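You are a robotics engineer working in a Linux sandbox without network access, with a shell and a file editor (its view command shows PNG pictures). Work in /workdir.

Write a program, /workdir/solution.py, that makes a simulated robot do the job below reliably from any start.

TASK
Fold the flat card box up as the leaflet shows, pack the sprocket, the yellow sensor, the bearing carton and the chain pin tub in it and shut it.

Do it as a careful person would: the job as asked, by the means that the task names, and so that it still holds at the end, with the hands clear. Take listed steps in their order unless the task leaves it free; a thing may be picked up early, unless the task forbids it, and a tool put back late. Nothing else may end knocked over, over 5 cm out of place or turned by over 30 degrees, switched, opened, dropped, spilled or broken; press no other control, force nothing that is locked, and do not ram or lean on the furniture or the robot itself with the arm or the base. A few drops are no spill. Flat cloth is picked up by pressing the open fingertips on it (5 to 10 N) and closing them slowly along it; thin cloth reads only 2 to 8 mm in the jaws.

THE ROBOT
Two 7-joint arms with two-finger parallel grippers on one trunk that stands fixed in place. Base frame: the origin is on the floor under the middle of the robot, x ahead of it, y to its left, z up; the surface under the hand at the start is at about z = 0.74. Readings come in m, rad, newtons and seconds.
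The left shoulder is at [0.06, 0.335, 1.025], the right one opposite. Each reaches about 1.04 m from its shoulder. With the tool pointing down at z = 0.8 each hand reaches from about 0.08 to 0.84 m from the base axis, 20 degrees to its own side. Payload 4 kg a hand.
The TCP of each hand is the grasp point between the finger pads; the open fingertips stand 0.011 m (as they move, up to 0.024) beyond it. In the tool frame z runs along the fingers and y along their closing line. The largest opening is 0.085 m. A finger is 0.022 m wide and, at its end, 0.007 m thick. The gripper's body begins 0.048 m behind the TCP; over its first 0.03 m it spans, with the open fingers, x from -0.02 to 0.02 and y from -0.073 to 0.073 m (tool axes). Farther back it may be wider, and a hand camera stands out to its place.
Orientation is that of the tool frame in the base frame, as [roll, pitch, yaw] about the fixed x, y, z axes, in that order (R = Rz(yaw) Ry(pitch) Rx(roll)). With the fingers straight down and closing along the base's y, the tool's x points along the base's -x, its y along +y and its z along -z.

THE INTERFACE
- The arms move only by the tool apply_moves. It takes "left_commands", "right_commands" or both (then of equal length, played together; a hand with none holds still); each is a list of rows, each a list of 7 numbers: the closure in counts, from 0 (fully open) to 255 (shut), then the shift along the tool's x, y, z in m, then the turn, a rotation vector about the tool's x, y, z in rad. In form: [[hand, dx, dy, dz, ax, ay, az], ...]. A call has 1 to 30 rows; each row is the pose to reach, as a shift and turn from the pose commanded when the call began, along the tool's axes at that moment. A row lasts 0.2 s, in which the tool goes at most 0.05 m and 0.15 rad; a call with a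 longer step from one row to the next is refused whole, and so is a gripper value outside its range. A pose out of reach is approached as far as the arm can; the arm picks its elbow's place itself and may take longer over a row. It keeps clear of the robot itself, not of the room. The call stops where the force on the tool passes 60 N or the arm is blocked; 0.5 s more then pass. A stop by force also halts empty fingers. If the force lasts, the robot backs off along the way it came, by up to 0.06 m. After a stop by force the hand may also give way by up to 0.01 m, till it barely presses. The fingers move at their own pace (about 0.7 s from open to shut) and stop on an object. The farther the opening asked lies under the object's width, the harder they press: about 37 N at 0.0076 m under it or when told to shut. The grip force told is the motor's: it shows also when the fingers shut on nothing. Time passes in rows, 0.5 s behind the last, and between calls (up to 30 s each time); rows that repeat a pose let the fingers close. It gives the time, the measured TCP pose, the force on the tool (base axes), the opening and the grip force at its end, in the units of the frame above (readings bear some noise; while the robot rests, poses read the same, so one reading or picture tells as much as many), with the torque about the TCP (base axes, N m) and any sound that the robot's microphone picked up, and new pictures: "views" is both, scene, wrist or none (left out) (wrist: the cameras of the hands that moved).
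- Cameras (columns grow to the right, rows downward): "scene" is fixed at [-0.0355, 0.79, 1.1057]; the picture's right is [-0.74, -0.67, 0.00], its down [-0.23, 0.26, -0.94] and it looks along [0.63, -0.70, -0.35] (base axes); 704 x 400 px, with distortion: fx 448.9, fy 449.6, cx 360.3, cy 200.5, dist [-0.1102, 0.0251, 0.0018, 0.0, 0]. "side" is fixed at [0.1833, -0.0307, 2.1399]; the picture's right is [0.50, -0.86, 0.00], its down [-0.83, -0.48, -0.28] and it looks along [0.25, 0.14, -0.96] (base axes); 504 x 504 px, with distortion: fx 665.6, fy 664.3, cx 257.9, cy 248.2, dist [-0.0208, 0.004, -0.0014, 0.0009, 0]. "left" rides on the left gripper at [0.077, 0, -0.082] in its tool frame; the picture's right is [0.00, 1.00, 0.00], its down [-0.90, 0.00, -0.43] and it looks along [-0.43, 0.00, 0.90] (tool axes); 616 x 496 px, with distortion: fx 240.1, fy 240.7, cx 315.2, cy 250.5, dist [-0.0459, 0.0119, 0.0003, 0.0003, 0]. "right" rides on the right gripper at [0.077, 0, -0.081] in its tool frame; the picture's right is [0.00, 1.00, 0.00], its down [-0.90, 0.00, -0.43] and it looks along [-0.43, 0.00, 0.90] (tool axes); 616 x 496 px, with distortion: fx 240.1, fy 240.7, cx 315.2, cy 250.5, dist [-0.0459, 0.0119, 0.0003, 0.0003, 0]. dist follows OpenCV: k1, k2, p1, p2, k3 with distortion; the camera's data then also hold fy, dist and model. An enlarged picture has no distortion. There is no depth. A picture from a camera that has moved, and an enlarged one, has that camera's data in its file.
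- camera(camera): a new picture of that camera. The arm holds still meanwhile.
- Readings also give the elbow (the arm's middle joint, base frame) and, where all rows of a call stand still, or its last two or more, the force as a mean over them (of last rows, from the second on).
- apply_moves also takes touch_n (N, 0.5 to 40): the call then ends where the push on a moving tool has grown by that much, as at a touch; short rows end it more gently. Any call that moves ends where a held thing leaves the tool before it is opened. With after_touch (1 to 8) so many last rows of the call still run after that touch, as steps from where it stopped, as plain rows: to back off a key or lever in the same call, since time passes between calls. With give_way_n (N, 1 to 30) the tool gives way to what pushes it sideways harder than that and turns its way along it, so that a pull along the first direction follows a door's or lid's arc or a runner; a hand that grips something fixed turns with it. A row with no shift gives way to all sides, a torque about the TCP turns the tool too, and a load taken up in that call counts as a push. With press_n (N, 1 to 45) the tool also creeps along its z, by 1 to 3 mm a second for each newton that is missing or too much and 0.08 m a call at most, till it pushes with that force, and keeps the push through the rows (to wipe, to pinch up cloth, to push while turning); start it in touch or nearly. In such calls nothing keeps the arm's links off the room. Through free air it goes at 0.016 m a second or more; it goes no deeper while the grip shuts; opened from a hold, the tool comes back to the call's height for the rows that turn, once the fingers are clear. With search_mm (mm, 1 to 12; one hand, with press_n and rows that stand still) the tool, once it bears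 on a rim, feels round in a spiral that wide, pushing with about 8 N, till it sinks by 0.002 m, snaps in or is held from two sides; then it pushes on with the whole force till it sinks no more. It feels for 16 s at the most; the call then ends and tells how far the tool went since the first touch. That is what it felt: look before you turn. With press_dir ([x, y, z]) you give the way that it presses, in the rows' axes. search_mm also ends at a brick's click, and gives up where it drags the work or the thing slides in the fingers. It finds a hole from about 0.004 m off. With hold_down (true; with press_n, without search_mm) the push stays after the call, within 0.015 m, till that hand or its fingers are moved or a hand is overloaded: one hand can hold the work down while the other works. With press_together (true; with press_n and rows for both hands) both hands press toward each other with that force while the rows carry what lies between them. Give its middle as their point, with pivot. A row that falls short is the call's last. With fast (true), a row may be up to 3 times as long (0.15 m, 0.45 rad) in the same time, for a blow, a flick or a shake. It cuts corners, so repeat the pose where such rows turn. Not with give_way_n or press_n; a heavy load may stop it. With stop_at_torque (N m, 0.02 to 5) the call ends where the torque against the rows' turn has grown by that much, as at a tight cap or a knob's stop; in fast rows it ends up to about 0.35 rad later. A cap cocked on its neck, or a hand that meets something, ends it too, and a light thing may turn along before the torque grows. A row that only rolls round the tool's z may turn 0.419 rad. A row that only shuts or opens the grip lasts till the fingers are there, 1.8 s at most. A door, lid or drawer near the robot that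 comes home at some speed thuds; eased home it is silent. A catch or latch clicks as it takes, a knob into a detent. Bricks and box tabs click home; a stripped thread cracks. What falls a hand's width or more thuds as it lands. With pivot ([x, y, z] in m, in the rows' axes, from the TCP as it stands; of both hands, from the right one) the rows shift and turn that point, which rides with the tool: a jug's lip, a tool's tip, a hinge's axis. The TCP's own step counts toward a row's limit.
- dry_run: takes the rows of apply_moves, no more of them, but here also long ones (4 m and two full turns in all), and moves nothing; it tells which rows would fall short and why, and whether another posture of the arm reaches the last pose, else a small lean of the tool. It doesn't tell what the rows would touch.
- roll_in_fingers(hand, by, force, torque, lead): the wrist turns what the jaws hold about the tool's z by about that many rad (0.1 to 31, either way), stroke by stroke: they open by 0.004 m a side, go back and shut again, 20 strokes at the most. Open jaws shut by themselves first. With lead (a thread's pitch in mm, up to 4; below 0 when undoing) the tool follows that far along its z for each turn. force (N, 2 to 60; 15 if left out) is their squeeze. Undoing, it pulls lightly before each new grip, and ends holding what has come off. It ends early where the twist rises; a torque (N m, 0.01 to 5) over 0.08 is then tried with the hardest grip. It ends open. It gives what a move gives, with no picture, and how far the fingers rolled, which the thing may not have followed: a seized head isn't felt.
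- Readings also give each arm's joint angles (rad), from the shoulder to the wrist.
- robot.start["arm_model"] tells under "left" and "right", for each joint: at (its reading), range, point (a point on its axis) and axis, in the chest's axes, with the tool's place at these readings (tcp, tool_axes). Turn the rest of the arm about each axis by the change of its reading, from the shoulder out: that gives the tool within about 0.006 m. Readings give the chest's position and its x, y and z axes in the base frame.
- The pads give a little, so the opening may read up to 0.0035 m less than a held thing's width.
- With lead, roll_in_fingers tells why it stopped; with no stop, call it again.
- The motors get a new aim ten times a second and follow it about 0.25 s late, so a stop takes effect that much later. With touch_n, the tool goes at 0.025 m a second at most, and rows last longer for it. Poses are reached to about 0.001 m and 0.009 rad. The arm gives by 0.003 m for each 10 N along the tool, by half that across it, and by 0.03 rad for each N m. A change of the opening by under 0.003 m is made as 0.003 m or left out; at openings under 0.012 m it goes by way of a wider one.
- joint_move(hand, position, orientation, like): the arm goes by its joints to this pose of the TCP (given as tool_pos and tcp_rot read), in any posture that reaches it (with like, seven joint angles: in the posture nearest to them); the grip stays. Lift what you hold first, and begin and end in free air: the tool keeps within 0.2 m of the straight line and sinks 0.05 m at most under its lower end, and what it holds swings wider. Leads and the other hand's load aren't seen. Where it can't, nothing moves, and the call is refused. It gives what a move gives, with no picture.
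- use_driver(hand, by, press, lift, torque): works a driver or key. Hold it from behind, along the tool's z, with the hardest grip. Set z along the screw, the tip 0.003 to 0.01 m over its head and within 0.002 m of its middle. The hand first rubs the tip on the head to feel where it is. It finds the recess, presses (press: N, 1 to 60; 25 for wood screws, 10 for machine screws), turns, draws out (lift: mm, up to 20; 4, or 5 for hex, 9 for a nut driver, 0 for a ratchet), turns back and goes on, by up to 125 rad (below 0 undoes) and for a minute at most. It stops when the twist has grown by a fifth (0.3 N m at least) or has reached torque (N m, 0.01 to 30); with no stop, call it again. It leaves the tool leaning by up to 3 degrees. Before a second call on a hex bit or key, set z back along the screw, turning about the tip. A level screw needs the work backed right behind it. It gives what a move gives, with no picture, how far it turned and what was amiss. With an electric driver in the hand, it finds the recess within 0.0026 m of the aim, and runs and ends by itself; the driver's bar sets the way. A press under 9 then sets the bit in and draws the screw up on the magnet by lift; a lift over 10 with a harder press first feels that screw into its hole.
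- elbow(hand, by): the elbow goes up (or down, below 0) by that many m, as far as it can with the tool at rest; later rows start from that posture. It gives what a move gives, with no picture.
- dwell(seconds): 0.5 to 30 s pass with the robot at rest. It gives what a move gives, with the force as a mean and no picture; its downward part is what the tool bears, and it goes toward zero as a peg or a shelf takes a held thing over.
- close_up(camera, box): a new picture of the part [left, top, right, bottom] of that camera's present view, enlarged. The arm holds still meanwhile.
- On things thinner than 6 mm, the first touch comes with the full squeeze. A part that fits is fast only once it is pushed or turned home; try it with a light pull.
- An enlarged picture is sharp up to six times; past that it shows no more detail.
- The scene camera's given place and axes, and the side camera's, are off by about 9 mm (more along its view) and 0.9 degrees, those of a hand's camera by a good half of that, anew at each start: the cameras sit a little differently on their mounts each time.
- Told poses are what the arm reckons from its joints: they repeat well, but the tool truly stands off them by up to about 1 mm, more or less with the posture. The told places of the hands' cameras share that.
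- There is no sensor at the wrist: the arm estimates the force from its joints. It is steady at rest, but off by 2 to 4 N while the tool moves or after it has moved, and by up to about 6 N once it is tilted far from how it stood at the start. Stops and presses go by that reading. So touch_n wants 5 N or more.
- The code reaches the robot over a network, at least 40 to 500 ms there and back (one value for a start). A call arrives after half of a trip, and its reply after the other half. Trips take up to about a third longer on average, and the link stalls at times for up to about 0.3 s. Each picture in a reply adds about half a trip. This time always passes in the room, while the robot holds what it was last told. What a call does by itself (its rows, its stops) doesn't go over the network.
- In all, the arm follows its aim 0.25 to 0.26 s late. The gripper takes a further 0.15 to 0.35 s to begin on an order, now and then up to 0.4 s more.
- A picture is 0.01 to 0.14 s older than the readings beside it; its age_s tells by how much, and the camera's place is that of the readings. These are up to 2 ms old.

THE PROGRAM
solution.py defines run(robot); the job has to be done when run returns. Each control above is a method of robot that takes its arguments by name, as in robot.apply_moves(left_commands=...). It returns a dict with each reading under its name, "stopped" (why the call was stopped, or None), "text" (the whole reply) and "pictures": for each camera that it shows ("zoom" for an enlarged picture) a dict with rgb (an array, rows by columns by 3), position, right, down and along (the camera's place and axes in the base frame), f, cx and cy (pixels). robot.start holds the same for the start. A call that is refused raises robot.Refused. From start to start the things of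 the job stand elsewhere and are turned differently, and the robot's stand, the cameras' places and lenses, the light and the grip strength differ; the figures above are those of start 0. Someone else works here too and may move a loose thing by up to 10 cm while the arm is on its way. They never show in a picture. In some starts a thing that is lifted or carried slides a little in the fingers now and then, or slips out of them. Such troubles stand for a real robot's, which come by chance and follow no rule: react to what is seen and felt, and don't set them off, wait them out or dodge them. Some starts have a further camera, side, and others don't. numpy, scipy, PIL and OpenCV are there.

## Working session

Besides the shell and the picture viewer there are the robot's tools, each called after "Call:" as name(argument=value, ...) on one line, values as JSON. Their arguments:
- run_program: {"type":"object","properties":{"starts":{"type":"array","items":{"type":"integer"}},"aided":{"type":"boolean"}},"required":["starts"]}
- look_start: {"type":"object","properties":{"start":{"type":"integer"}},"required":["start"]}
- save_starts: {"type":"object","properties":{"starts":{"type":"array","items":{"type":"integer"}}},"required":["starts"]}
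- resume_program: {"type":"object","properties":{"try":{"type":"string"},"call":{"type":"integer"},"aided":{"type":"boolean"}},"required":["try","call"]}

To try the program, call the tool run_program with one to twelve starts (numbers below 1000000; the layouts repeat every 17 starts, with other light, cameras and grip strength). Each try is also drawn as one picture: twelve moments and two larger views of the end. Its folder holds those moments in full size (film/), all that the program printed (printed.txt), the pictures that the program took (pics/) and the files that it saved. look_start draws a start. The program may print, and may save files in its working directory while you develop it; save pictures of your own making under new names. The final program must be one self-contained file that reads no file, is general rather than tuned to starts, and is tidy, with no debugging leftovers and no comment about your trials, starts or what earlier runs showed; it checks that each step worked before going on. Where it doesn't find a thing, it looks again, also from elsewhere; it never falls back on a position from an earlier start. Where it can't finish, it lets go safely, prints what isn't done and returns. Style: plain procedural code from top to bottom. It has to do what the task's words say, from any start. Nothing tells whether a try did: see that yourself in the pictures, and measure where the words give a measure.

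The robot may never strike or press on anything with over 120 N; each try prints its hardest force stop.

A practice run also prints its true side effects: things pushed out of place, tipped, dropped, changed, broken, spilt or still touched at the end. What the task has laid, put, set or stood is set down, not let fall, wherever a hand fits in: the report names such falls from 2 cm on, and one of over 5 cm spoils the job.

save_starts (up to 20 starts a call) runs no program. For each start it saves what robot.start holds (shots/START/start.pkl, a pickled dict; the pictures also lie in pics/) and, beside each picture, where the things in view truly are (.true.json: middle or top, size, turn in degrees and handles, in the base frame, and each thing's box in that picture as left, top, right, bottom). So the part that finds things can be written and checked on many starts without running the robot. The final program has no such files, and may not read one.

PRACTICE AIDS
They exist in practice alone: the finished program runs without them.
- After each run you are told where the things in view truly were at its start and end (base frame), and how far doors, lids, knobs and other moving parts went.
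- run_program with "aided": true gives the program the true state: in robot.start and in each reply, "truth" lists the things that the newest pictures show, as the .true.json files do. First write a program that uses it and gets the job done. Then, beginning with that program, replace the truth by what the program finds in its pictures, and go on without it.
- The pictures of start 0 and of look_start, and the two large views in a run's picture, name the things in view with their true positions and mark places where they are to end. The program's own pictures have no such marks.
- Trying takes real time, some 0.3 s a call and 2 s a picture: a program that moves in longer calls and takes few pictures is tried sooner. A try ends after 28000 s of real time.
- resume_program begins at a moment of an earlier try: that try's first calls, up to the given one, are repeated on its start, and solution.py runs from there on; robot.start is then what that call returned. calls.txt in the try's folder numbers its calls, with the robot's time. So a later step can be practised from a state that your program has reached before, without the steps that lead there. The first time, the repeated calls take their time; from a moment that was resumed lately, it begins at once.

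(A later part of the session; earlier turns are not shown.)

View /workdir/tmp/m.png

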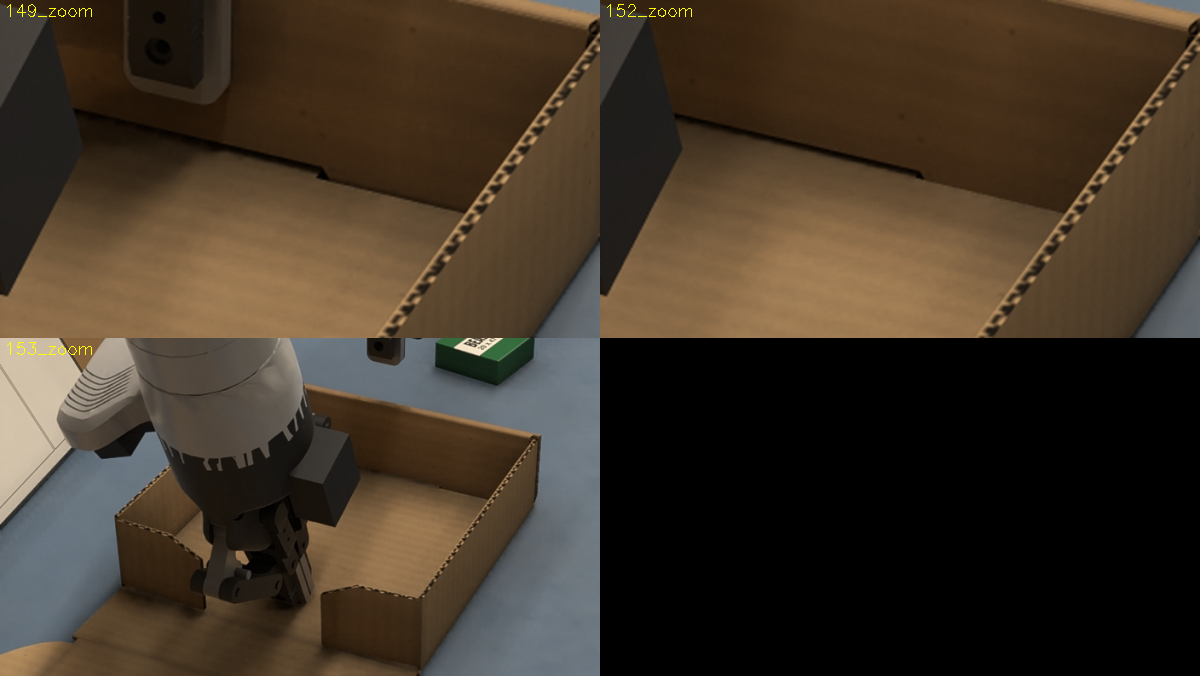

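```bash
cd /workdir && ls && ls dev runs && cat mk lg mos && cat dev/lib1.py
```

```text
__pycache__
dev
lg
log.txt
mk
mos
pics
runs
shots
solution.py
start0
tmp
dev:
e1.py
e2.py
e3.py
e4.py
e5.py
fold1.py
fold2.py
fold3.py
kin.py
lay.py
lib0.py
lib1.py
ortho.py
r1.py

runs:
002_start2
003_start13
004_start13
005_start13
006_start13
007_start13
008_start13
009_start13
010_start13
011_start13
012_start4
013_start4
014_start4
015_start4
016_start4
017_start4
018_start4
019_start4
020_start4
021_start4
022_start4
023_start4
024_start4
#!/bin/bash
cd /workdir; f=""; for n in "$@"; do f="$f dev/$n.py"; done; cat $f > solution.py; python3 -m py_compile solution.py && echo ok
#!/bin/bash
cd /workdir; d=$(ls -d runs/* | tail -1); echo $d $(date +%T); cat $d/log.txt | sed 's/\[ */[/g; s/  */ /g; s/\. / /g; s/\.\]/]/g' | cut -c1-260; ls $d/pics | grep png | sed 's/.png//' | tr '\n' ' '
#!/usr/bin/env python3
import sys,glob,cv2,numpy as np
d=sorted(glob.glob('/workdir/runs/*'))[-1]
a=sys.argv[1:]
if a and '_start' in a[0]: d='/workdir/runs/'+a.pop(0)
fs=[glob.glob(f'{d}/pics/{int(n):03d}_*.png')[0] for n in a] if a else sorted(glob.glob(d+'/pics/*zoom.png'))
ims=[]
for f in fs:
    im=cv2.imread(f); k=600/im.shape[1]; im=cv2.resize(im,None,fx=k,fy=k,interpolation=cv2.INTER_AREA)
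    cv2.putText(im,f.split('/')[-1][:-4],(4,16),0,0.55,(0,255,255),1); ims.append(im)
H=max(i.shape[0] for i in ims); ims=[cv2.copyMakeBorder(i,0,H-i.shape[0],0,0,0) for i in ims]
c=2 if len(ims)<=6 else 3
while len(ims)%c: ims.append(np.zeros_like(ims[0]))
cv2.imwrite('/workdir/tmp/m.png',np.vstack([np.hstack(ims[i:i+c]) for i in range(0,len(ims),c)]))
import time
import numpy as np
import cv2
from scipy.spatial.transform import Rotation as Rot
np.set_printoptions(precision=4, suppress=True, linewidth=200)
S = {}
HANDS = ('left', 'right')
UP = np.array([0, 0, 1.0])
def A(*a): return np.array(a, float)
def unit(v): return np.asarray(v, float) / np.linalg.norm(v)
def rot(axis, deg): return Rot.from_rotvec(unit(axis) * np.radians(deg)).as_matrix()
def sin(d): return np.sin(np.radians(d))
def cos(d): return np.cos(np.radians(d))
def meas(h):
    r = S['r']
    return np.array(r[h + '_tool_pos'], float), Rot.from_euler('xyz', r[h + '_tcp_rot']).as_matrix()
LOG = open('log.txt', 'w', buffering=1)
def log(*a): print(*a, file=LOG)
def note(r):
    S['n'] += 1
    if 'clock' in r: S['r'] = r
    if r.get('pictures') and r.get('truth'): S['new'] = S.get('new', []) + r['truth']
    for t in r.get('truth') or []:
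        S['truth'][t['name'].replace('flat card box ', '')] = t
    return r
def begin(robot, n=0):
    S.update(robot=robot, truth={}, n=n - 1, t0=time.time())
    note(robot.start)
    if 'r' not in S: note(robot.dwell(seconds=0.5))
    S['cmd'] = {h: meas(h) for h in HANDS}
    S['w'] = {h: (0 if S['r'][h + '_grip_width'] < 0.004 else min(85, 1000 * S['r'][h + '_grip_width'])) for h in HANDS}
def W(p): return S['O'] + S['B'] @ (np.asarray(p, float) / 1000)
def L(p): return S['B'].T @ (np.asarray(p) - S['O']) * 1000
def frame(z, x):
    z = unit(z); x = np.asarray(x, float); x = unit(x - z * (x @ z))
    return np.column_stack([x, np.cross(z, x), z])
def az(phi, tilt=0, toward=0):
    return rot([-sin(toward), cos(toward), 0], tilt) @ frame([0, 0, -1], [cos(phi), sin(phi), 0])
def split(h, p, R):
    axis = np.cross([0, 0, -1], R[:, 2]); n = np.linalg.norm(axis)
    lean = axis / n * np.arctan2(n, -R[2, 2]) if n > 1e-9 else np.zeros(3)
    x = Rot.from_rotvec(-lean).apply(R[:, 0])
    w = p - 0.3 * R[:, 2]
    c = np.arctan2(w[1] - (0.335 if h == 'left' else -0.335), w[0] - 0.06)
    return lean, c + (np.arctan2(x[1], x[0]) - c + np.pi) % (2 * np.pi) - np.pi
def join(lean, phi):
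    return Rot.from_rotvec(lean).as_matrix() @ frame([0, 0, -1], [np.cos(phi), np.sin(phi), 0])
def reach(w): return 24.0 - 0.935 * (56.94 - np.sqrt(57.15 ** 2 - (w / 2 - 4.9) ** 2))
def counts(w): return int(round(np.clip(255 * (1 - w / 85.0), 0, 255)))
def tip(p, R, w=0, pad=None):
    """pose with the middle between the fingertips (or the tip of the pad that faces 'pad') at p, box mm"""
    Rw = S['B'] @ R
    s = 0 if pad is None else np.sign(R[:, 1] @ np.asarray(pad, float))
    return W(p) + (s * w / 2 * Rw[:, 1] - reach(w) * Rw[:, 2]) / 1000, Rw, w
def rows_for(h, way, step, turn):
    p, R = S['cmd'][h]
    rows = []
    for q, Q, w in way:
        (l0, f0), (l1, f1) = split(h, p, R), split(h, q, Q)
        ang = np.hypot(np.linalg.norm(l1 - l0), f1 - f0) * 1.03
        n = max(1, int(np.ceil(max(np.linalg.norm(q - p) / step, ang / turn) - 1e-6)))
        for t in np.arange(1, n + 1) / n:
            Rt = join(l0 + (l1 - l0) * t, f0 + (f1 - f0) * t)
            rows.append(((p + 0.024 * R[:, 2]) * (1 - t) + (q + 0.024 * Q[:, 2]) * t - 0.024 * Rt[:, 2], Rt, w))
        p, R = q, Q
    return rows
def move(h, way, step=0.04, turn=0.14, views='none', **kw):
    rows = rows_for(h, way, step, turn)
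    while rows:
        p0, R0 = S['cmd'][h]
        part, rows = rows[:30], rows[30:]
        cmds = [[counts(w), *map(float, R0.T @ (p - p0)), *map(float, Rot.from_matrix(R0.T @ R).as_rotvec())] for p, R, w in part]
        r = note(S['robot'].apply_moves(views='none' if rows else views, **{h + '_commands': cmds}, **kw))
        S['cmd'][h] = meas(h) if (r['stopped'] or 'press_n' in kw) else part[-1][:2]
        S['w'][h] = part[-1][2]
        extra = [l for l in r['text'].split('\n') if not l.startswith(('left_', 'right_', 'left joints', 'right joints', 'chest', 'clock', 'stopped', 'truth'))]
        if extra: log('   #%d says:' % S['n'], ' '.join(extra)[:200])
        if np.linalg.norm(meas(h)[0] - S['cmd'][h][0]) > 0.03: log('FAR', h, r[h + '_joint angles']); raise SystemExit
        if r['stopped']:
            log('  #%d STOPPED' % S['n'], r['stopped'][:100])
            if 'held thing' in r['stopped']:
                k = int(r['stopped'].split('row ')[1].split()[0])
                rows = rows_for(h, part[k - 1:] + rows, step * 1.1, turn * 1.05)
                continue
            if 'touch_n' not in kw: peek('scene'); raise SystemExit
            break
    return r
def here(h, d=(0, 0, 0), w=None):
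    p, R = S['cmd'][h]
    return p + S['B'] @ np.asarray(d, float) / 1000, R, S['w'][h] if w is None else w
def sync(h): S['cmd'][h] = meas(h)
def wait(t): return note(S['robot'].dwell(seconds=t))
def shot(cam): return note(S['robot'].camera(camera=cam))['pictures'][cam]
def zoom(cam, box): return note(S['robot'].close_up(camera=cam, box=[int(b) for b in box]))['pictures']['zoom']
def project(c, P):
    d = np.atleast_2d(P) - c['position']
    z = d @ c['along']; x = d @ c['right'] / z; y = d @ c['down'] / z
    if c.get('dist') is not None:
        k1, k2, p1, p2, k3 = c['dist']; r2 = x * x + y * y; g = 1 + k1 * r2 + k2 * r2 ** 2 + k3 * r2 ** 3
        x, y = x * g + 2 * p1 * x * y + p2 * (r2 + 2 * x * x), y * g + p1 * (r2 + 2 * y * y) + 2 * p2 * x * y
    return np.column_stack([c['f'] * x + c['cx'], c.get('fy', c['f']) * y + c['cy']])
def peek(cam='scene', p=(0, 0, 30), half=0.17):
    c = S.setdefault('cams', {}).get(cam)
    if c is None: c = shot(cam)
    S['cams'][cam] = c
    u = project(c, W(p))[0]; s = half * c['f'] / np.linalg.norm(W(p) - c['position'])
    hh, ww = c['rgb'].shape[:2]
    sy = s * hh / ww
    return zoom(cam, [max(0, u[0] - s), max(0, u[1] - sy), min(ww, u[0] + s), min(hh, u[1] + sy)])
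def angles():
    tr = {t['name'].replace('flat card box ', ''): t for t in S.pop('new', [])}
    b = tr.get('flat card box')
    s = ' '.join('%s=%.1f' % (''.join(w[0] for w in n.split()).upper() if ' ' in n else n, t['now']) for n, t in sorted(tr.items()) if 'now' in t and abs(t['now']) > 0.9 and abs(t['now'] - S.setdefault('last', {}).get(n, 0)) > 0.5)
    for n, t in tr.items():
        if 'now' in t and abs(t['now'] - S.setdefault('last', {}).get(n, 0)) > 0.5: S['last'][n] = t['now']
    if b: s += ' |%s y%d t%s' % (L(b['centre']).round(0), b['yaw'], b['tilt'])
    return s
def tpos(h):
    p, R = meas(h); return L(p + reach(S['w'][h]) / 1000 * R[:, 2])
def ts(h, tag=''):
    r = S['r']
    log('#%d %s %s t=%.0f tip%s err%s F%s w%.1f %s' % (S['n'], tag, h[0], r['clock'], tpos(h).round(0), (L(meas(h)[0]) - L(S['cmd'][h][0])).round(0) + 0, (S['B'].T @ r[h + '_force']).round(0) + 0, 1000 * r[h + '_grip_width'], angles()))
def tooldir(h, d): return [float(x) for x in S['cmd'][h][1].T @ S['B'] @ np.asarray(d, float)]
def refit():
    shot('scene')
    tr = S['truth']
    P = {'left side': (-91.5, 0), 'right side': (91.5, 0), 'front wall': (0, -91.5), 'back wall': (0, 91.5), 'flat card box': (0, 0), 'inside': (0, 2)}
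    fresh = {t['name'].replace('flat card box ', '') for t in S['new'][-20:]}
    a, b = [], []
    for n, p in P.items():
        if n in fresh:
            t = tr[n]; a.append(p); b.append((t.get('pivot') or t.get('centre') or t.get('top'))[:2])
    a, b = np.array(a) / 1000, np.array(b)
    yaw = np.radians(tr['flat card box']['yaw'])
    M = np.array([[np.cos(yaw), -np.sin(yaw)], [np.sin(yaw), np.cos(yaw)]])
    m = (b - a @ M.T).mean(0)
    S['O'] = A(m[0], m[1], 0.74); S['B'] = rot(UP, np.degrees(yaw))
READY = {'left': ([0.42, 0.25, 1.0], [0.18, 0.2, -0.04, 1.79, 0.01, 1.15, -0.22]), 'right': ([0.42, -0.2, 1.0], [0.3, 0.23, -0.06, 1.75, 0.01, 1.16, -0.36])}
def ready():
    order = HANDS if S['r']['left_tool_pos'][1] + S['r']['right_tool_pos'][1] < 0 else HANDS[::-1]
    for h in order:
        r = note(S['robot'].joint_move(hand=h, position=READY[h][0], orientation=[np.pi, 0, 0], like=READY[h][1]))
        sync(h)
def jq(h): log('   q', h, S['r'][h + '_joint angles'], 'elbow', S['r'][h + '_elbow'])
```

```bash
cd /workdir && cat dev/fold1.py dev/fold2.py dev/fold3.py dev/r1.py; sed -n '/^def run/,$p' runs/020_start4/solution.py
```

```text
SAFE = 90
def rise(h, z=SAFE, w=None):
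    dz = z - tpos(h)[2]
    if dz > 1: move(h, [here(h, (0, 0, dz), w)])
    sync(h)
def hold(h, u, v, R, force=40):
    low = 3 + 11 * abs(R[2, 0]) + 6 * abs(R[2, 1])
    rise(h)
    move(h, [tip([u, v, SAFE], R), tip([u, v, low + 3], R)])
    move(h, [here(h)] * 4, press_n=force, press_dir=tooldir(h, -UP), hold_down=True)
    ts(h, 'hold')
def park(h):
    rise(h)
    move(h, [tip([0, 230 if h == 'left' else -230, 130], az(0))])
def lift_edge(h, hinge, out, width, phi, upto=39):
    """the rubber pad takes the edge of a flat flap up along its arc"""
    hinge, out = A(*hinge, 0), A(*out, 0)
    R = az(phi, 3, np.degrees(np.arctan2(out[1], out[0])))
    f = lambda r, z: tip(hinge + out * r + UP * z, R, 85, -out)
    rise(h)
    move(h, [f(width + 7, SAFE), f(width + 7, 5)])
    move(h, [f(width + 7, -2), f(width + 2, -1), f(width - 4.5, -1)], step=0.004); ts(h, 'edge')
    way = [here(h)] * 6 + [here(h, -out * width * (1 - cos(a)) + UP * width * sin(a)) for a in np.arange(3, upto + 1, 3)]
    move(h, way, press_n=15, press_dir=tooldir(h, -out), views='scene'); ts(h, 'lifted')
def press_over(h, hinge, out, width, phi, angle, seconds):
    """the shut fingers push a flap that stands a little open on over its hinge"""
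    hinge, out = A(*hinge, 0), A(*out, 0)
    R = az(phi)
    r = width - 10
    f = lambda x, z: tip(hinge + out * x + UP * z, R)
    move(h, [here(h, out * 25), here(h, out * 25 + UP * 40)], views='scene'); sync(h); ts(h, 'let go')
    refit()
    move(h, [f(width + 22, 45), f(width + 22, 5)])
    way = [f(width + 22, 1.5)] + [f(width * cos(a) + 9, np.clip(width * sin(a) - 11, 1.5, r)) for a in np.arange(15, 90, 10)]
    over = [f(r * cos(a) + 4 * sin(a) + 8.5, r * sin(a) - 4 * cos(a) - 1) for a in np.linspace(90, angle, 6)]
    move(h, way + over, step=0.012, views='scene'); ts(h, 'over')
    wait(seconds); ts(h, 'held')
    move(h, over[::-1] + [f(35, r), f(35, SAFE)], step=0.02, views='scene'); ts(h, 'rest')
def fold_ear(h, s, e, phi, w=27):
    """s: which side, e: which end"""
    R = az(phi)
    f = lambda u, v, z=16: tip([s * u, e * v, z], R, w, [-s, 0, 0])
    rise(h)
    move(h, [f(118 + w, 135, SAFE), f(118 + w, 135, 30), f(118 + w, 135)])
    move(h, [f(97.5, 128), f(97.5, 100)], step=0.012, views='scene'); ts(h, 'ear')
    move(h, [f(97.5, 70)], step=0.012, views='scene'); ts(h, 'ear')
    move(h, [f(97.5, 38)] * 8, step=0.012, views='scene'); ts(h, 'ear in')
    move(h, [f(97.5, 104), f(98, 112, 30), f(98, 112, SAFE)], step=0.02, views='scene'); ts(h, 'ear rest')
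def sides():
    hold('right', 60, 0, az(0, 40, -70)); refit()
    lift_edge('left', (-91.5, 10), (-1, 0), 48, 90)
    press_over('left', (-91.5, 10), (-1, 0), 48, 0, 152, 12)
    park('left')
    hold('right', -55, 0, az(0, 40, -90)); refit()
    lift_edge('left', (91.5, 10), (1, 0), 48, 90)
    press_over('left', (91.5, 10), (1, 0), 48, 0, 152, 12)
    peek()
def ears():
    park('left')
    hold('right', 0, -115, az(0, 30, -90), 30); refit()
    for s in (-1, 1): fold_ear('left', s, 1, 90)
    peek()
    park('right'); park('left')
    hold('left', 0, 115, az(0, 30, 90), 30); refit()
    for s in (-1, 1): fold_ear('right', s, -1, 90)
    peek()
def drift(h):
    """the box goes with the finger that holds it"""
    p = meas(h)[0]
    d = p - S['anchor']; d[2] = 0
    S['O'] = S['O'] + d; S['anchor'] = p
def lift2(h, hinge, out, width, phi, upto=39, w=42, tilt=8):
    hinge, out = A(*hinge, 0), A(*out, 0)
    R = az(phi, tilt, np.degrees(np.arctan2(out[1], out[0])))
    f = lambda r, z: tip(hinge + out * r + UP * z, R, w, -out)
    rise(h)
    move(h, [f(width + 7, SAFE), f(width + 7, 5)])
    move(h, [f(width + 7, -1), f(width + 2, 0), f(width - 4.5, 0)], step=0.004); ts(h, 'edge')
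    way = [here(h)] * 6 + [here(h, -out * width * (1 - cos(a)) + UP * width * sin(a)) for a in np.arange(3, upto + 1, 3)]
    move(h, way, press_n=15, press_dir=tooldir(h, -out), views='scene'); ts(h, 'lifted')
    return f
def front():
    hold('left', 0, 55, az(0, 22, 90)); refit()
    h = 'right'
    f = lift2(h, (0, -141), (0, -1), 50.5, 0, 51)
    peek('scene', (0, -100, 30))
    wait(2)
    move(h, [here(h, (0, -40, 0))], views='scene'); sync(h); ts(h, 'let go')
    refit()
    g = lambda y, z: f(-y - 49.5, z)
    move(h, [g(-112, 10), g(-112, 2)])
    move(h, [g(-100, 2), g(-92, 15), g(-80, 28), g(-60, 42)], step=0.012, views='scene'); ts(h, 'front')
    move(h, [g(-35, 50), g(-15, 52)], step=0.012, views='scene'); ts(h, 'front')
    move(h, [g(-2, 40)], step=0.012, views='scene'); ts(h, 'front')
    peek('scene', (0, -100, 30))
    wait(5)
    move(h, [g(-60, 40), g(-95, 50)], step=0.02, views='scene'); ts(h, 'front rest')
    peek('scene', (0, -100, 30))
def roll():
    h = 'right'
    refit()
    b = lambda y, z, w=52, t=15: tip([0, y - 91.5, z], az(0, t, -90), w, [0, -1, 0])
    m = lambda w, z=16: tip([0, -93 + max(w, 10) / 2, z], az(0), w)
    move(h, [b(-90, 110), b(-90, 70)])
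    move(h, [b(-60, 70), b(-30, 82), b(-10, 90), b(10, 88), b(28, 76), b(38, 62), b(41, 50)], step=0.012, views='scene'); ts(h, 'roll')
    move(h, [b(44, 38, 48)] * 3 + [b(41, 29, 44, 10)] * 3, step=0.008, views='scene'); ts(h, 'roll')
    move(h, [b(35, 21, 37, 5)] * 4, step=0.008, views='scene'); ts(h, 'roll')
    move(h, [m(29, 15)] * 4, step=0.008, views='scene'); ts(h, 'roll')
    move(h, [m(20, 16)] * 4, step=0.008, views='scene'); ts(h, 'roll'); log(S['r']['right_grip_force'])
    move(h, [m(0, 17)] * 6, step=0.008, views='scene'); ts(h, 'shut'); log(S['r']['right_grip_force'])
    peek('scene', (0, -90, 30))
    move(h, [m(13, 17)] * 4, step=0.008, views='scene'); ts(h, 'open')
    move(h, [m(30)] * 4, step=0.008, views='scene'); ts(h, 'open')
    move(h, [m(30, 90)], views='scene'); ts(h, 'up')
    peek('scene', (0, -90, 30))
def raise_flap(h, hinge, out, width, phi, angle, seconds):
    f = lift2(h, hinge, out, width, phi)
    out = A(*out, 0)
    move(h, [here(h, out * 32)], views='scene'); sync(h); ts(h, 'let go')
    refit()
    r = width - 9
    move(h, [f(width + 12, 20), f(width + 12, 2)])
    way = [f(width * cos(a) - 1, np.clip(width * sin(a) - 10, 2, r)) for a in np.arange(15, 80, 10)]
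    over = [f(r * cos(a) + 1.5 * sin(a), 1.5 + r * sin(a) - 1.5 * cos(a)) for a in np.linspace(85, angle, 6)]
    move(h, way + over, step=0.012, views='scene'); ts(h, 'over')
    wait(seconds); ts(h, 'held')
    move(h, over[::-1] + [f(22, r), f(22, SAFE)], step=0.02, views='scene'); ts(h, 'rest')
def seat():
    h = 'right'
    R = az(0)
    move(h, [tip([0, -86.5, 90], R)] * 4 + [tip([0, -86.5, 56], R)])
    move(h, [here(h)] * 10, press_n=30, press_dir=tooldir(h, -UP), views='scene'); ts(h, 'seat'); log(S['r']['text'][-300:])
    rise(h); refit(); ts(h)
def wings():
    park('right'); park('left')
    move('left', [tip([0, 380, 130], az(90))])
    hold('right', 55, 215, az(0, 40, -80)); refit(); jq('right')
    raise_flap('left', (-86, 235), (-1, 0), 41, 90, 156, 10)
    move('left', [tip([0, 380, 130], az(90))])
    hold('right', -50, 215, az(0, 40, -90)); refit()
    raise_flap('left', (86, 235), (1, 0), 41, 90, 156, 10)
    move('left', [tip([0, 380, 130], az(0))])
    hold('right', 0, 175, az(0, 35, -90)); refit()
    raise_flap('left', (0, 310), (0, 1), 40, 0, 175, 10)
    peek('scene', (0, 200, 30))
def lid_up():
    hold('right', 0, -10, az(0, 20, -90)); refit()
    h = 'left'
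    def m(a, w=0, s=13):
        return tip([0, 91.5 + 217.5 * cos(a) - s * sin(a), 1.5 + 217.5 * sin(a) + s * cos(a)], az(0, a + 3, -90), w)
    move(h, [m(0, 35, SAFE), m(0, 35)])
    move(h, [m(0)] * 5, views='scene'); ts(h, 'pinch')
    move(h, [m(a) for a in np.arange(4, 50, 4)], views='scene'); ts(h, 'carry')
    peek('scene', (0, 200, 80), 0.25)
    wait(5)
    move(h, [m(a) for a in (40, 32, 24)] + [m(24, 35)] * 4 + [m(24, 35, 80)], views='scene'); ts(h, 'rest'); sync(h)
    peek('scene', (0, 200, 80), 0.25)
def run(robot):
    begin(robot, 116); refit(); seat(); wings(); lid_up()
def run(robot):
    begin(robot, 77); refit()
    h = 'right'; S['w'][h] = 42
    g = lambda y, z, t=8: tip([0, y - 91.5, z], az(0, t, -90), 42, [0, 1, 0])
    m = lambda y, z, t, w=0: tip([0, y - 91.5, z], az(0, t, 90), w)
    move(h, [g(-112, 30), g(-112, 6)])
    move(h, [g(-98, 6), g(-88, 18), g(-72, 29, 0)], step=0.012, views='scene'); ts(h, 'front')
    move(h, [m(-51, 27, 0)] * 6, views='scene'); ts(h, 'pinch')
    way = []
    for k in np.linspace(0, 1, 12)[1:]:
        a, lam, tau = 5 + 83 * k, -25 + 40 * k, 20 * k
        way.append(m(-47.8 * cos(a) + 7 * sin(lam) + 15 * sin(tau), 1.5 + 47.8 * sin(a) + 7 * cos(lam) + 15 * cos(tau), tau))
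    move(h, way[:5], views='scene'); ts(h, 'carry')
    move(h, way[5:], views='scene'); ts(h, 'carry')
    peek('scene', (0, -100, 30))
    wait(6)
    move(h, [here(h, w=42)] * 4 + [m(-30, 75, 0, 42), m(-35, 115, 0, 42), m(-110, 115, -15, 42)], step=0.025, views='scene'); sync(h); ts(h, 'front rest')
    peek('scene', (0, -100, 30))
    roll()
```

View /workdir/start0/pics/000_scene.png

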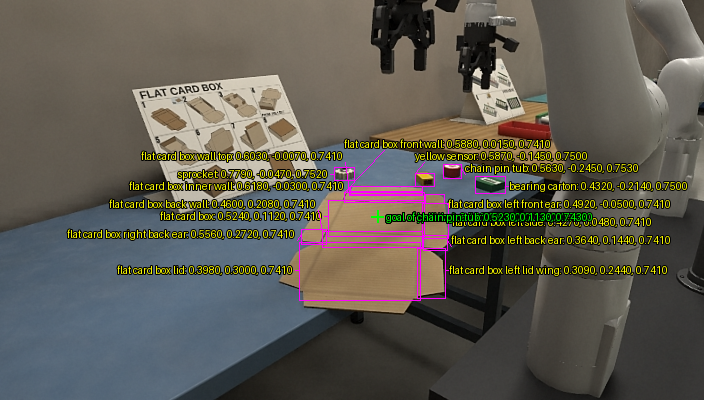

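```bash
cd /workdir && ls tmp runs/024_start4 runs/024_start4/pics shots/4 shots/4/pics && cat dev/lay.py dev/kin.py dev/ortho.py && ./lg
```

```text
runs/024_start4:
calls.txt
film
film.png
log.txt
pics
printed.txt
solution.py

runs/024_start4/pics:
153_scene.json
153_scene.png
154_scene.json
154_scene.png
156_scene.json
156_scene.png
158_scene.json
158_scene.png
167_scene.json
167_scene.png
170_scene.json
170_scene.png
171_scene.json
171_scene.png
172_scene.json
172_scene.png
174_scene.json
174_scene.png
176_scene.json
176_scene.png

shots/4:
pics
start.pkl

shots/4/pics:
000_left.json
000_left.png
000_left.true.json
000_right.json
000_right.png
000_right.true.json
000_scene.json
000_scene.png
000_scene.true.json
000_side.json
000_side.png
000_side.true.json

tmp:
a.png
lay.png
log.txt
m.png
m_left.jpg
m_right.jpg
m_scene.jpg
m_side.jpg
ob.png
of.png
om.png
import json,glob,numpy as np,cv2,pickle
def truth(s):
    seen={}
    for f in sorted(glob.glob(f'/workdir/shots/{s}/pics/*.true.json')):
        d=json.load(open(f))
        for t in (d if isinstance(d,list) else d.get('things',d)): seen.setdefault(t['name'],t)
    return seen
if __name__=='__main__':
    exec(open('/workdir/dev/ortho.py').read().replace("LOG = open('log.txt', 'w', buffering=1)",""))
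    tiles=[]
    for s in range(17):
        T=truth(s); b=T['flat card box']; O=np.array(b['centre'][:2]); a=np.radians(b['yaw']); B=np.array([[np.cos(a),-np.sin(a)],[np.sin(a),np.cos(a)]])
        out=f"{s:2d} box {O} yaw {b['yaw']:4.0f} |"
        for n in ('sprocket','yellow sensor','bearing carton','chain pin tub','leaflet'):
            if n in T: out+=' %s %s'%(n[:3],((np.array(T[n]['centre'][:2])-O)@B*1000).round().astype(int))
        if 'leaflet' in T: out+=' lyaw %d at %s'%(T['leaflet']['yaw']+90, T['leaflet']['centre'][:2])
        print(out, [n for n in T if not n.startswith('flat card') and n not in ('sprocket','yellow sensor','bearing carton','chain pin tub','leaflet')])
        S['O']=A(0,0,0.74); S['B']=rot([0,0,1],0)
        acc=None
        for cam in ('scene','left','right','side'):
            p=f'/workdir/shots/{s}/pics/000_{cam}.png'
            if not glob.glob(p): continue
            c=load(p); im,ok=ortho(c,100,1000,-550,800,0.26,0)
            if acc is None: acc=np.zeros_like(im)
            if cam in('scene','side'): acc[ok]=im[ok]
        acc=np.ascontiguousarray(np.rot90(acc)); cv2.putText(acc,str(s),(5,20),0,0.7,(255,255,0),2); tiles.append(acc)
    tiles.append(np.zeros_like(tiles[0]));tiles.append(np.zeros_like(tiles[0]));tiles.append(np.zeros_like(tiles[0]))
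    cv2.imwrite('/workdir/tmp/lay.png',np.vstack([np.hstack(tiles[i:i+4]) for i in range(0,20,4)])[:,:,::-1])
import pickle, numpy as np
from scipy.spatial.transform import Rotation as Rot
from scipy.optimize import least_squares
_d = pickle.load(open('/workdir/shots/0/start.pkl', 'rb'))
AM = _d['arm_model']; CH = np.array(_d['chest position'])
def fk(h, q, pts=False):
    m = AM[h]; R = np.eye(3); t = np.zeros(3); P = []
    for i in range(7):
        a = np.array(m['axis'][i]); p = np.array(m['point'][i])
        P.append(R @ p + t + CH)
        Ri = Rot.from_rotvec(a / np.linalg.norm(a) * (q[i] - m['at'][i])).as_matrix()
        t = R @ (p - Ri @ p) + t; R = R @ Ri
    out = R @ np.array(m['tcp']) + t + CH, R @ np.array(m['tool_axes']).T
    return (out + (P,)) if pts else out
def ik(h, p, R, q0, w=0.02):
    lo, hi = np.array(AM[h]['range']).T
    q0 = np.array(q0, float)
    def res(q):
        a, B = fk(h, q)
        return np.r_[(a - p) * 10, Rot.from_matrix(B @ R.T).as_rotvec() * 3, w * (q - q0) * [1, 0.3, 2, 0.3, 0.5, 0.3, 0.1]]
    s = least_squares(res, np.clip(q0, lo + 1e-3, hi - 1e-3), bounds=(lo, hi))
    return s.x, np.linalg.norm(s.fun[:3]) * 100, np.degrees(np.linalg.norm(s.fun[3:6]) / 3)
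import json,cv2,numpy as np,glob,sys
exec(open('/workdir/dev/lib0.py').read())
def load(p):
    c=json.load(open(p[:-4]+'.json'))
    for k in ('position','right','down','along'): c[k]=np.array(c[k])
    c['rgb']=cv2.imread(p)[:,:,::-1].copy()
    return c
def ortho(c,u0,u1,v0,v1,k,z=3):
    uu,vv=np.meshgrid(np.arange(u0,u1,1/k),np.arange(v1,v0,-1/k))
    P=S['O']+(np.stack([uu,vv,np.full_like(uu,z)],-1).reshape(-1,3)/1000)@S['B'].T
    q=project(c,P).reshape(*uu.shape,2).astype(np.float32)
    im=cv2.remap(c['rgb'],q[...,0],q[...,1],cv2.INTER_LINEAR)
    ok=(q[...,0]>0)&(q[...,1]>0)&(q[...,0]<c['rgb'].shape[1]-1)&(q[...,1]<c['rgb'].shape[0]-1)
    return im,ok
runs/024_start4 14:02:49
 #119 says: heard: click, click
#119 seat r t=247 tip[-0 -85 50] err[0 0 0] F[-5 -8 29] w0.0 FW=90.6 IW=87.9 LBE=86.3 LS=90.1 RBE=86.3 RFE=90.1 RS=89.4 WT=91.2 |[0 -0 1] y-9 t0
ngles: [0.878, 0.84, 0.18, 1.363, -0.168, 0.951, -0.817]
right_elbow: [0.2651, -0.0921, 1.305]
right joints allow a turn about the tool's z of: [2.793, -4.712]
chest position: [-0.0012, -0.0003, 1.0248]
chest axes: [[1.0, 0.0, 0.0013], [0.0, 1.0, 0.0004], [-0.0013, -0.0004, 1.0]]
heard: click, click
#121 r t=248 tip[-1 -86 72] err[0 0 0] F[0 0 -2] w0.0 FW=89.4 |[0 -0 1] y-9 t0
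#128 hold r t=262 tip[56 217 5] err[0 0 0] F[-4 -6 18] w0.0 
 q right [0.702, 1.33, -0.178, 0.677, -0.545, 0.73, -0.515] elbow [0.376, -0.0709, 1.1261]
#131 edge l t=267 tip[-103 235 3] err[-1 0 0] F[-2 0 5] w43.1 |[-0 -0 2] y-9 t0
#132 lifted l t=272 tip[-84 235 26] err[0 0 0] F[-12 1 4] w46.0 LLW=36.2 |[12 4 2] y-9 t0
#133 let go l t=273 tip[-106 236 28] err[0 0 0] F[1 1 0] w42.9 LLW=12.8 |[12 4 2] y-9 t0
#136 over l t=278 tip[-38 235 20] err[-1 0 1] F[-1 0 4] w43.1 LLW=152.1 |[0 -0 2] y-9 t0
#137 held l t=288 tip[-37 235 20] err[-1 0 1] F[-2 0 3] w43.1 
#138 rest l t=291 tip[-88 235 93] err[-1 0 0] F[1 -1 0] w42.5 LLW=91.2 |[0 -0 2] y-9 t0
FAR right [0.712, 1.253, -0.145, 0.663, -0.52, 0.817, -0.595]
153_scene 154_scene 156_scene 158_scene 167_scene 170_scene 171_scene 172_scene 174_scene 176_scene 
```

```bash
cd /workdir && python3 dev/lay.py
```

```text
 0 box [0.524 0.112] yaw   34 | spr [ 122 -274] yel [ -91 -248] bea [-259 -219] cha [-167 -318] []
 1 box [0.525 0.14 ] yaw  -27 | spr [ 146 -240] yel [  61 -305] bea [ 292 -217] cha [ 350 -288] []
 2 box [0.527 0.2  ] yaw    4 | spr [-129 -503] yel [-122 -365] bea [   8 -299] cha [ -29 -434] []
 3 box [0.399 0.15 ] yaw  -23 | spr [ 318 -114] yel [  66 -380] bea [ 110 -212] cha [ 146 -293] lea [322 186] lyaw -7 at [0.768, 0.195] []
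 4 box [0.468 0.154] yaw   -9 | spr [-111 -347] yel [  57 -524] bea [  11 -255] cha [  -8 -364] lea [302   3] lyaw -2 at [0.767, 0.11] []
 5 box [0.459 0.078] yaw   40 | spr [-213  -64] yel [-331 -287] bea [ -73 -256] cha [-292 -147] []
 6 box [0.491 0.168] yaw   41 | spr [-346 -317] yel [ -97 -290] bea [-184 -213] cha [-378 -220] []
 7 box [0.564 0.136] yaw   26 | spr [-121 -193] yel [-289 -251] bea [-140 -407] cha [-189 -269] []
 8 box [0.418 0.023] yaw  -11 | spr [ 123 -228] yel [   6 -327] bea [ 196 -153] cha [ 235 -293] []
 9 box [0.483 0.163] yaw   24 | spr [ -94 -297] yel [ -14 -248] bea [-178 -393] cha [ -22 -471] []
10 box [0.475 0.281] yaw   -2 | spr [-105 -421] yel [ 170 -371] bea [   8 -407] cha [  25 -268] []
11 box [0.431 0.281] yaw   33 | spr [-223 -296] yel [ -94 -298] bea [-266 -128] cha [-427 -356] lea [ 279 -126] lyaw -2 at [0.734, 0.327] []
12 box [0.586 0.368] yaw  -31 | spr [  21 -274] yel [ 227 -550] bea [ 118 -320] cha [ 238 -368] []
13 box [0.461 0.235] yaw   -4 | spr [ -34 -407] yel [ 209 -265] bea [ 196 -466] cha [ 187 -351] []
14 box [0.411 0.201] yaw    4 | spr [-120 -244] yel [ -75 -371] bea [  57 -415] cha [ -15 -285] lea [321 -21] lyaw 1 at [0.733, 0.202] []
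15 box [0.351 0.165] yaw    3 | spr [-100 -277] yel [  84 -288] bea [   2 -364] cha [ 161 -300] lea [395 142] lyaw 17 at [0.738, 0.327] []
16 box [0.459 0.134] yaw   -8 | spr [  16 -271] yel [ -79 -495] bea [  16 -424] cha [  61 -342] lea [311  79] lyaw -10 at [0.778, 0.169] []
```

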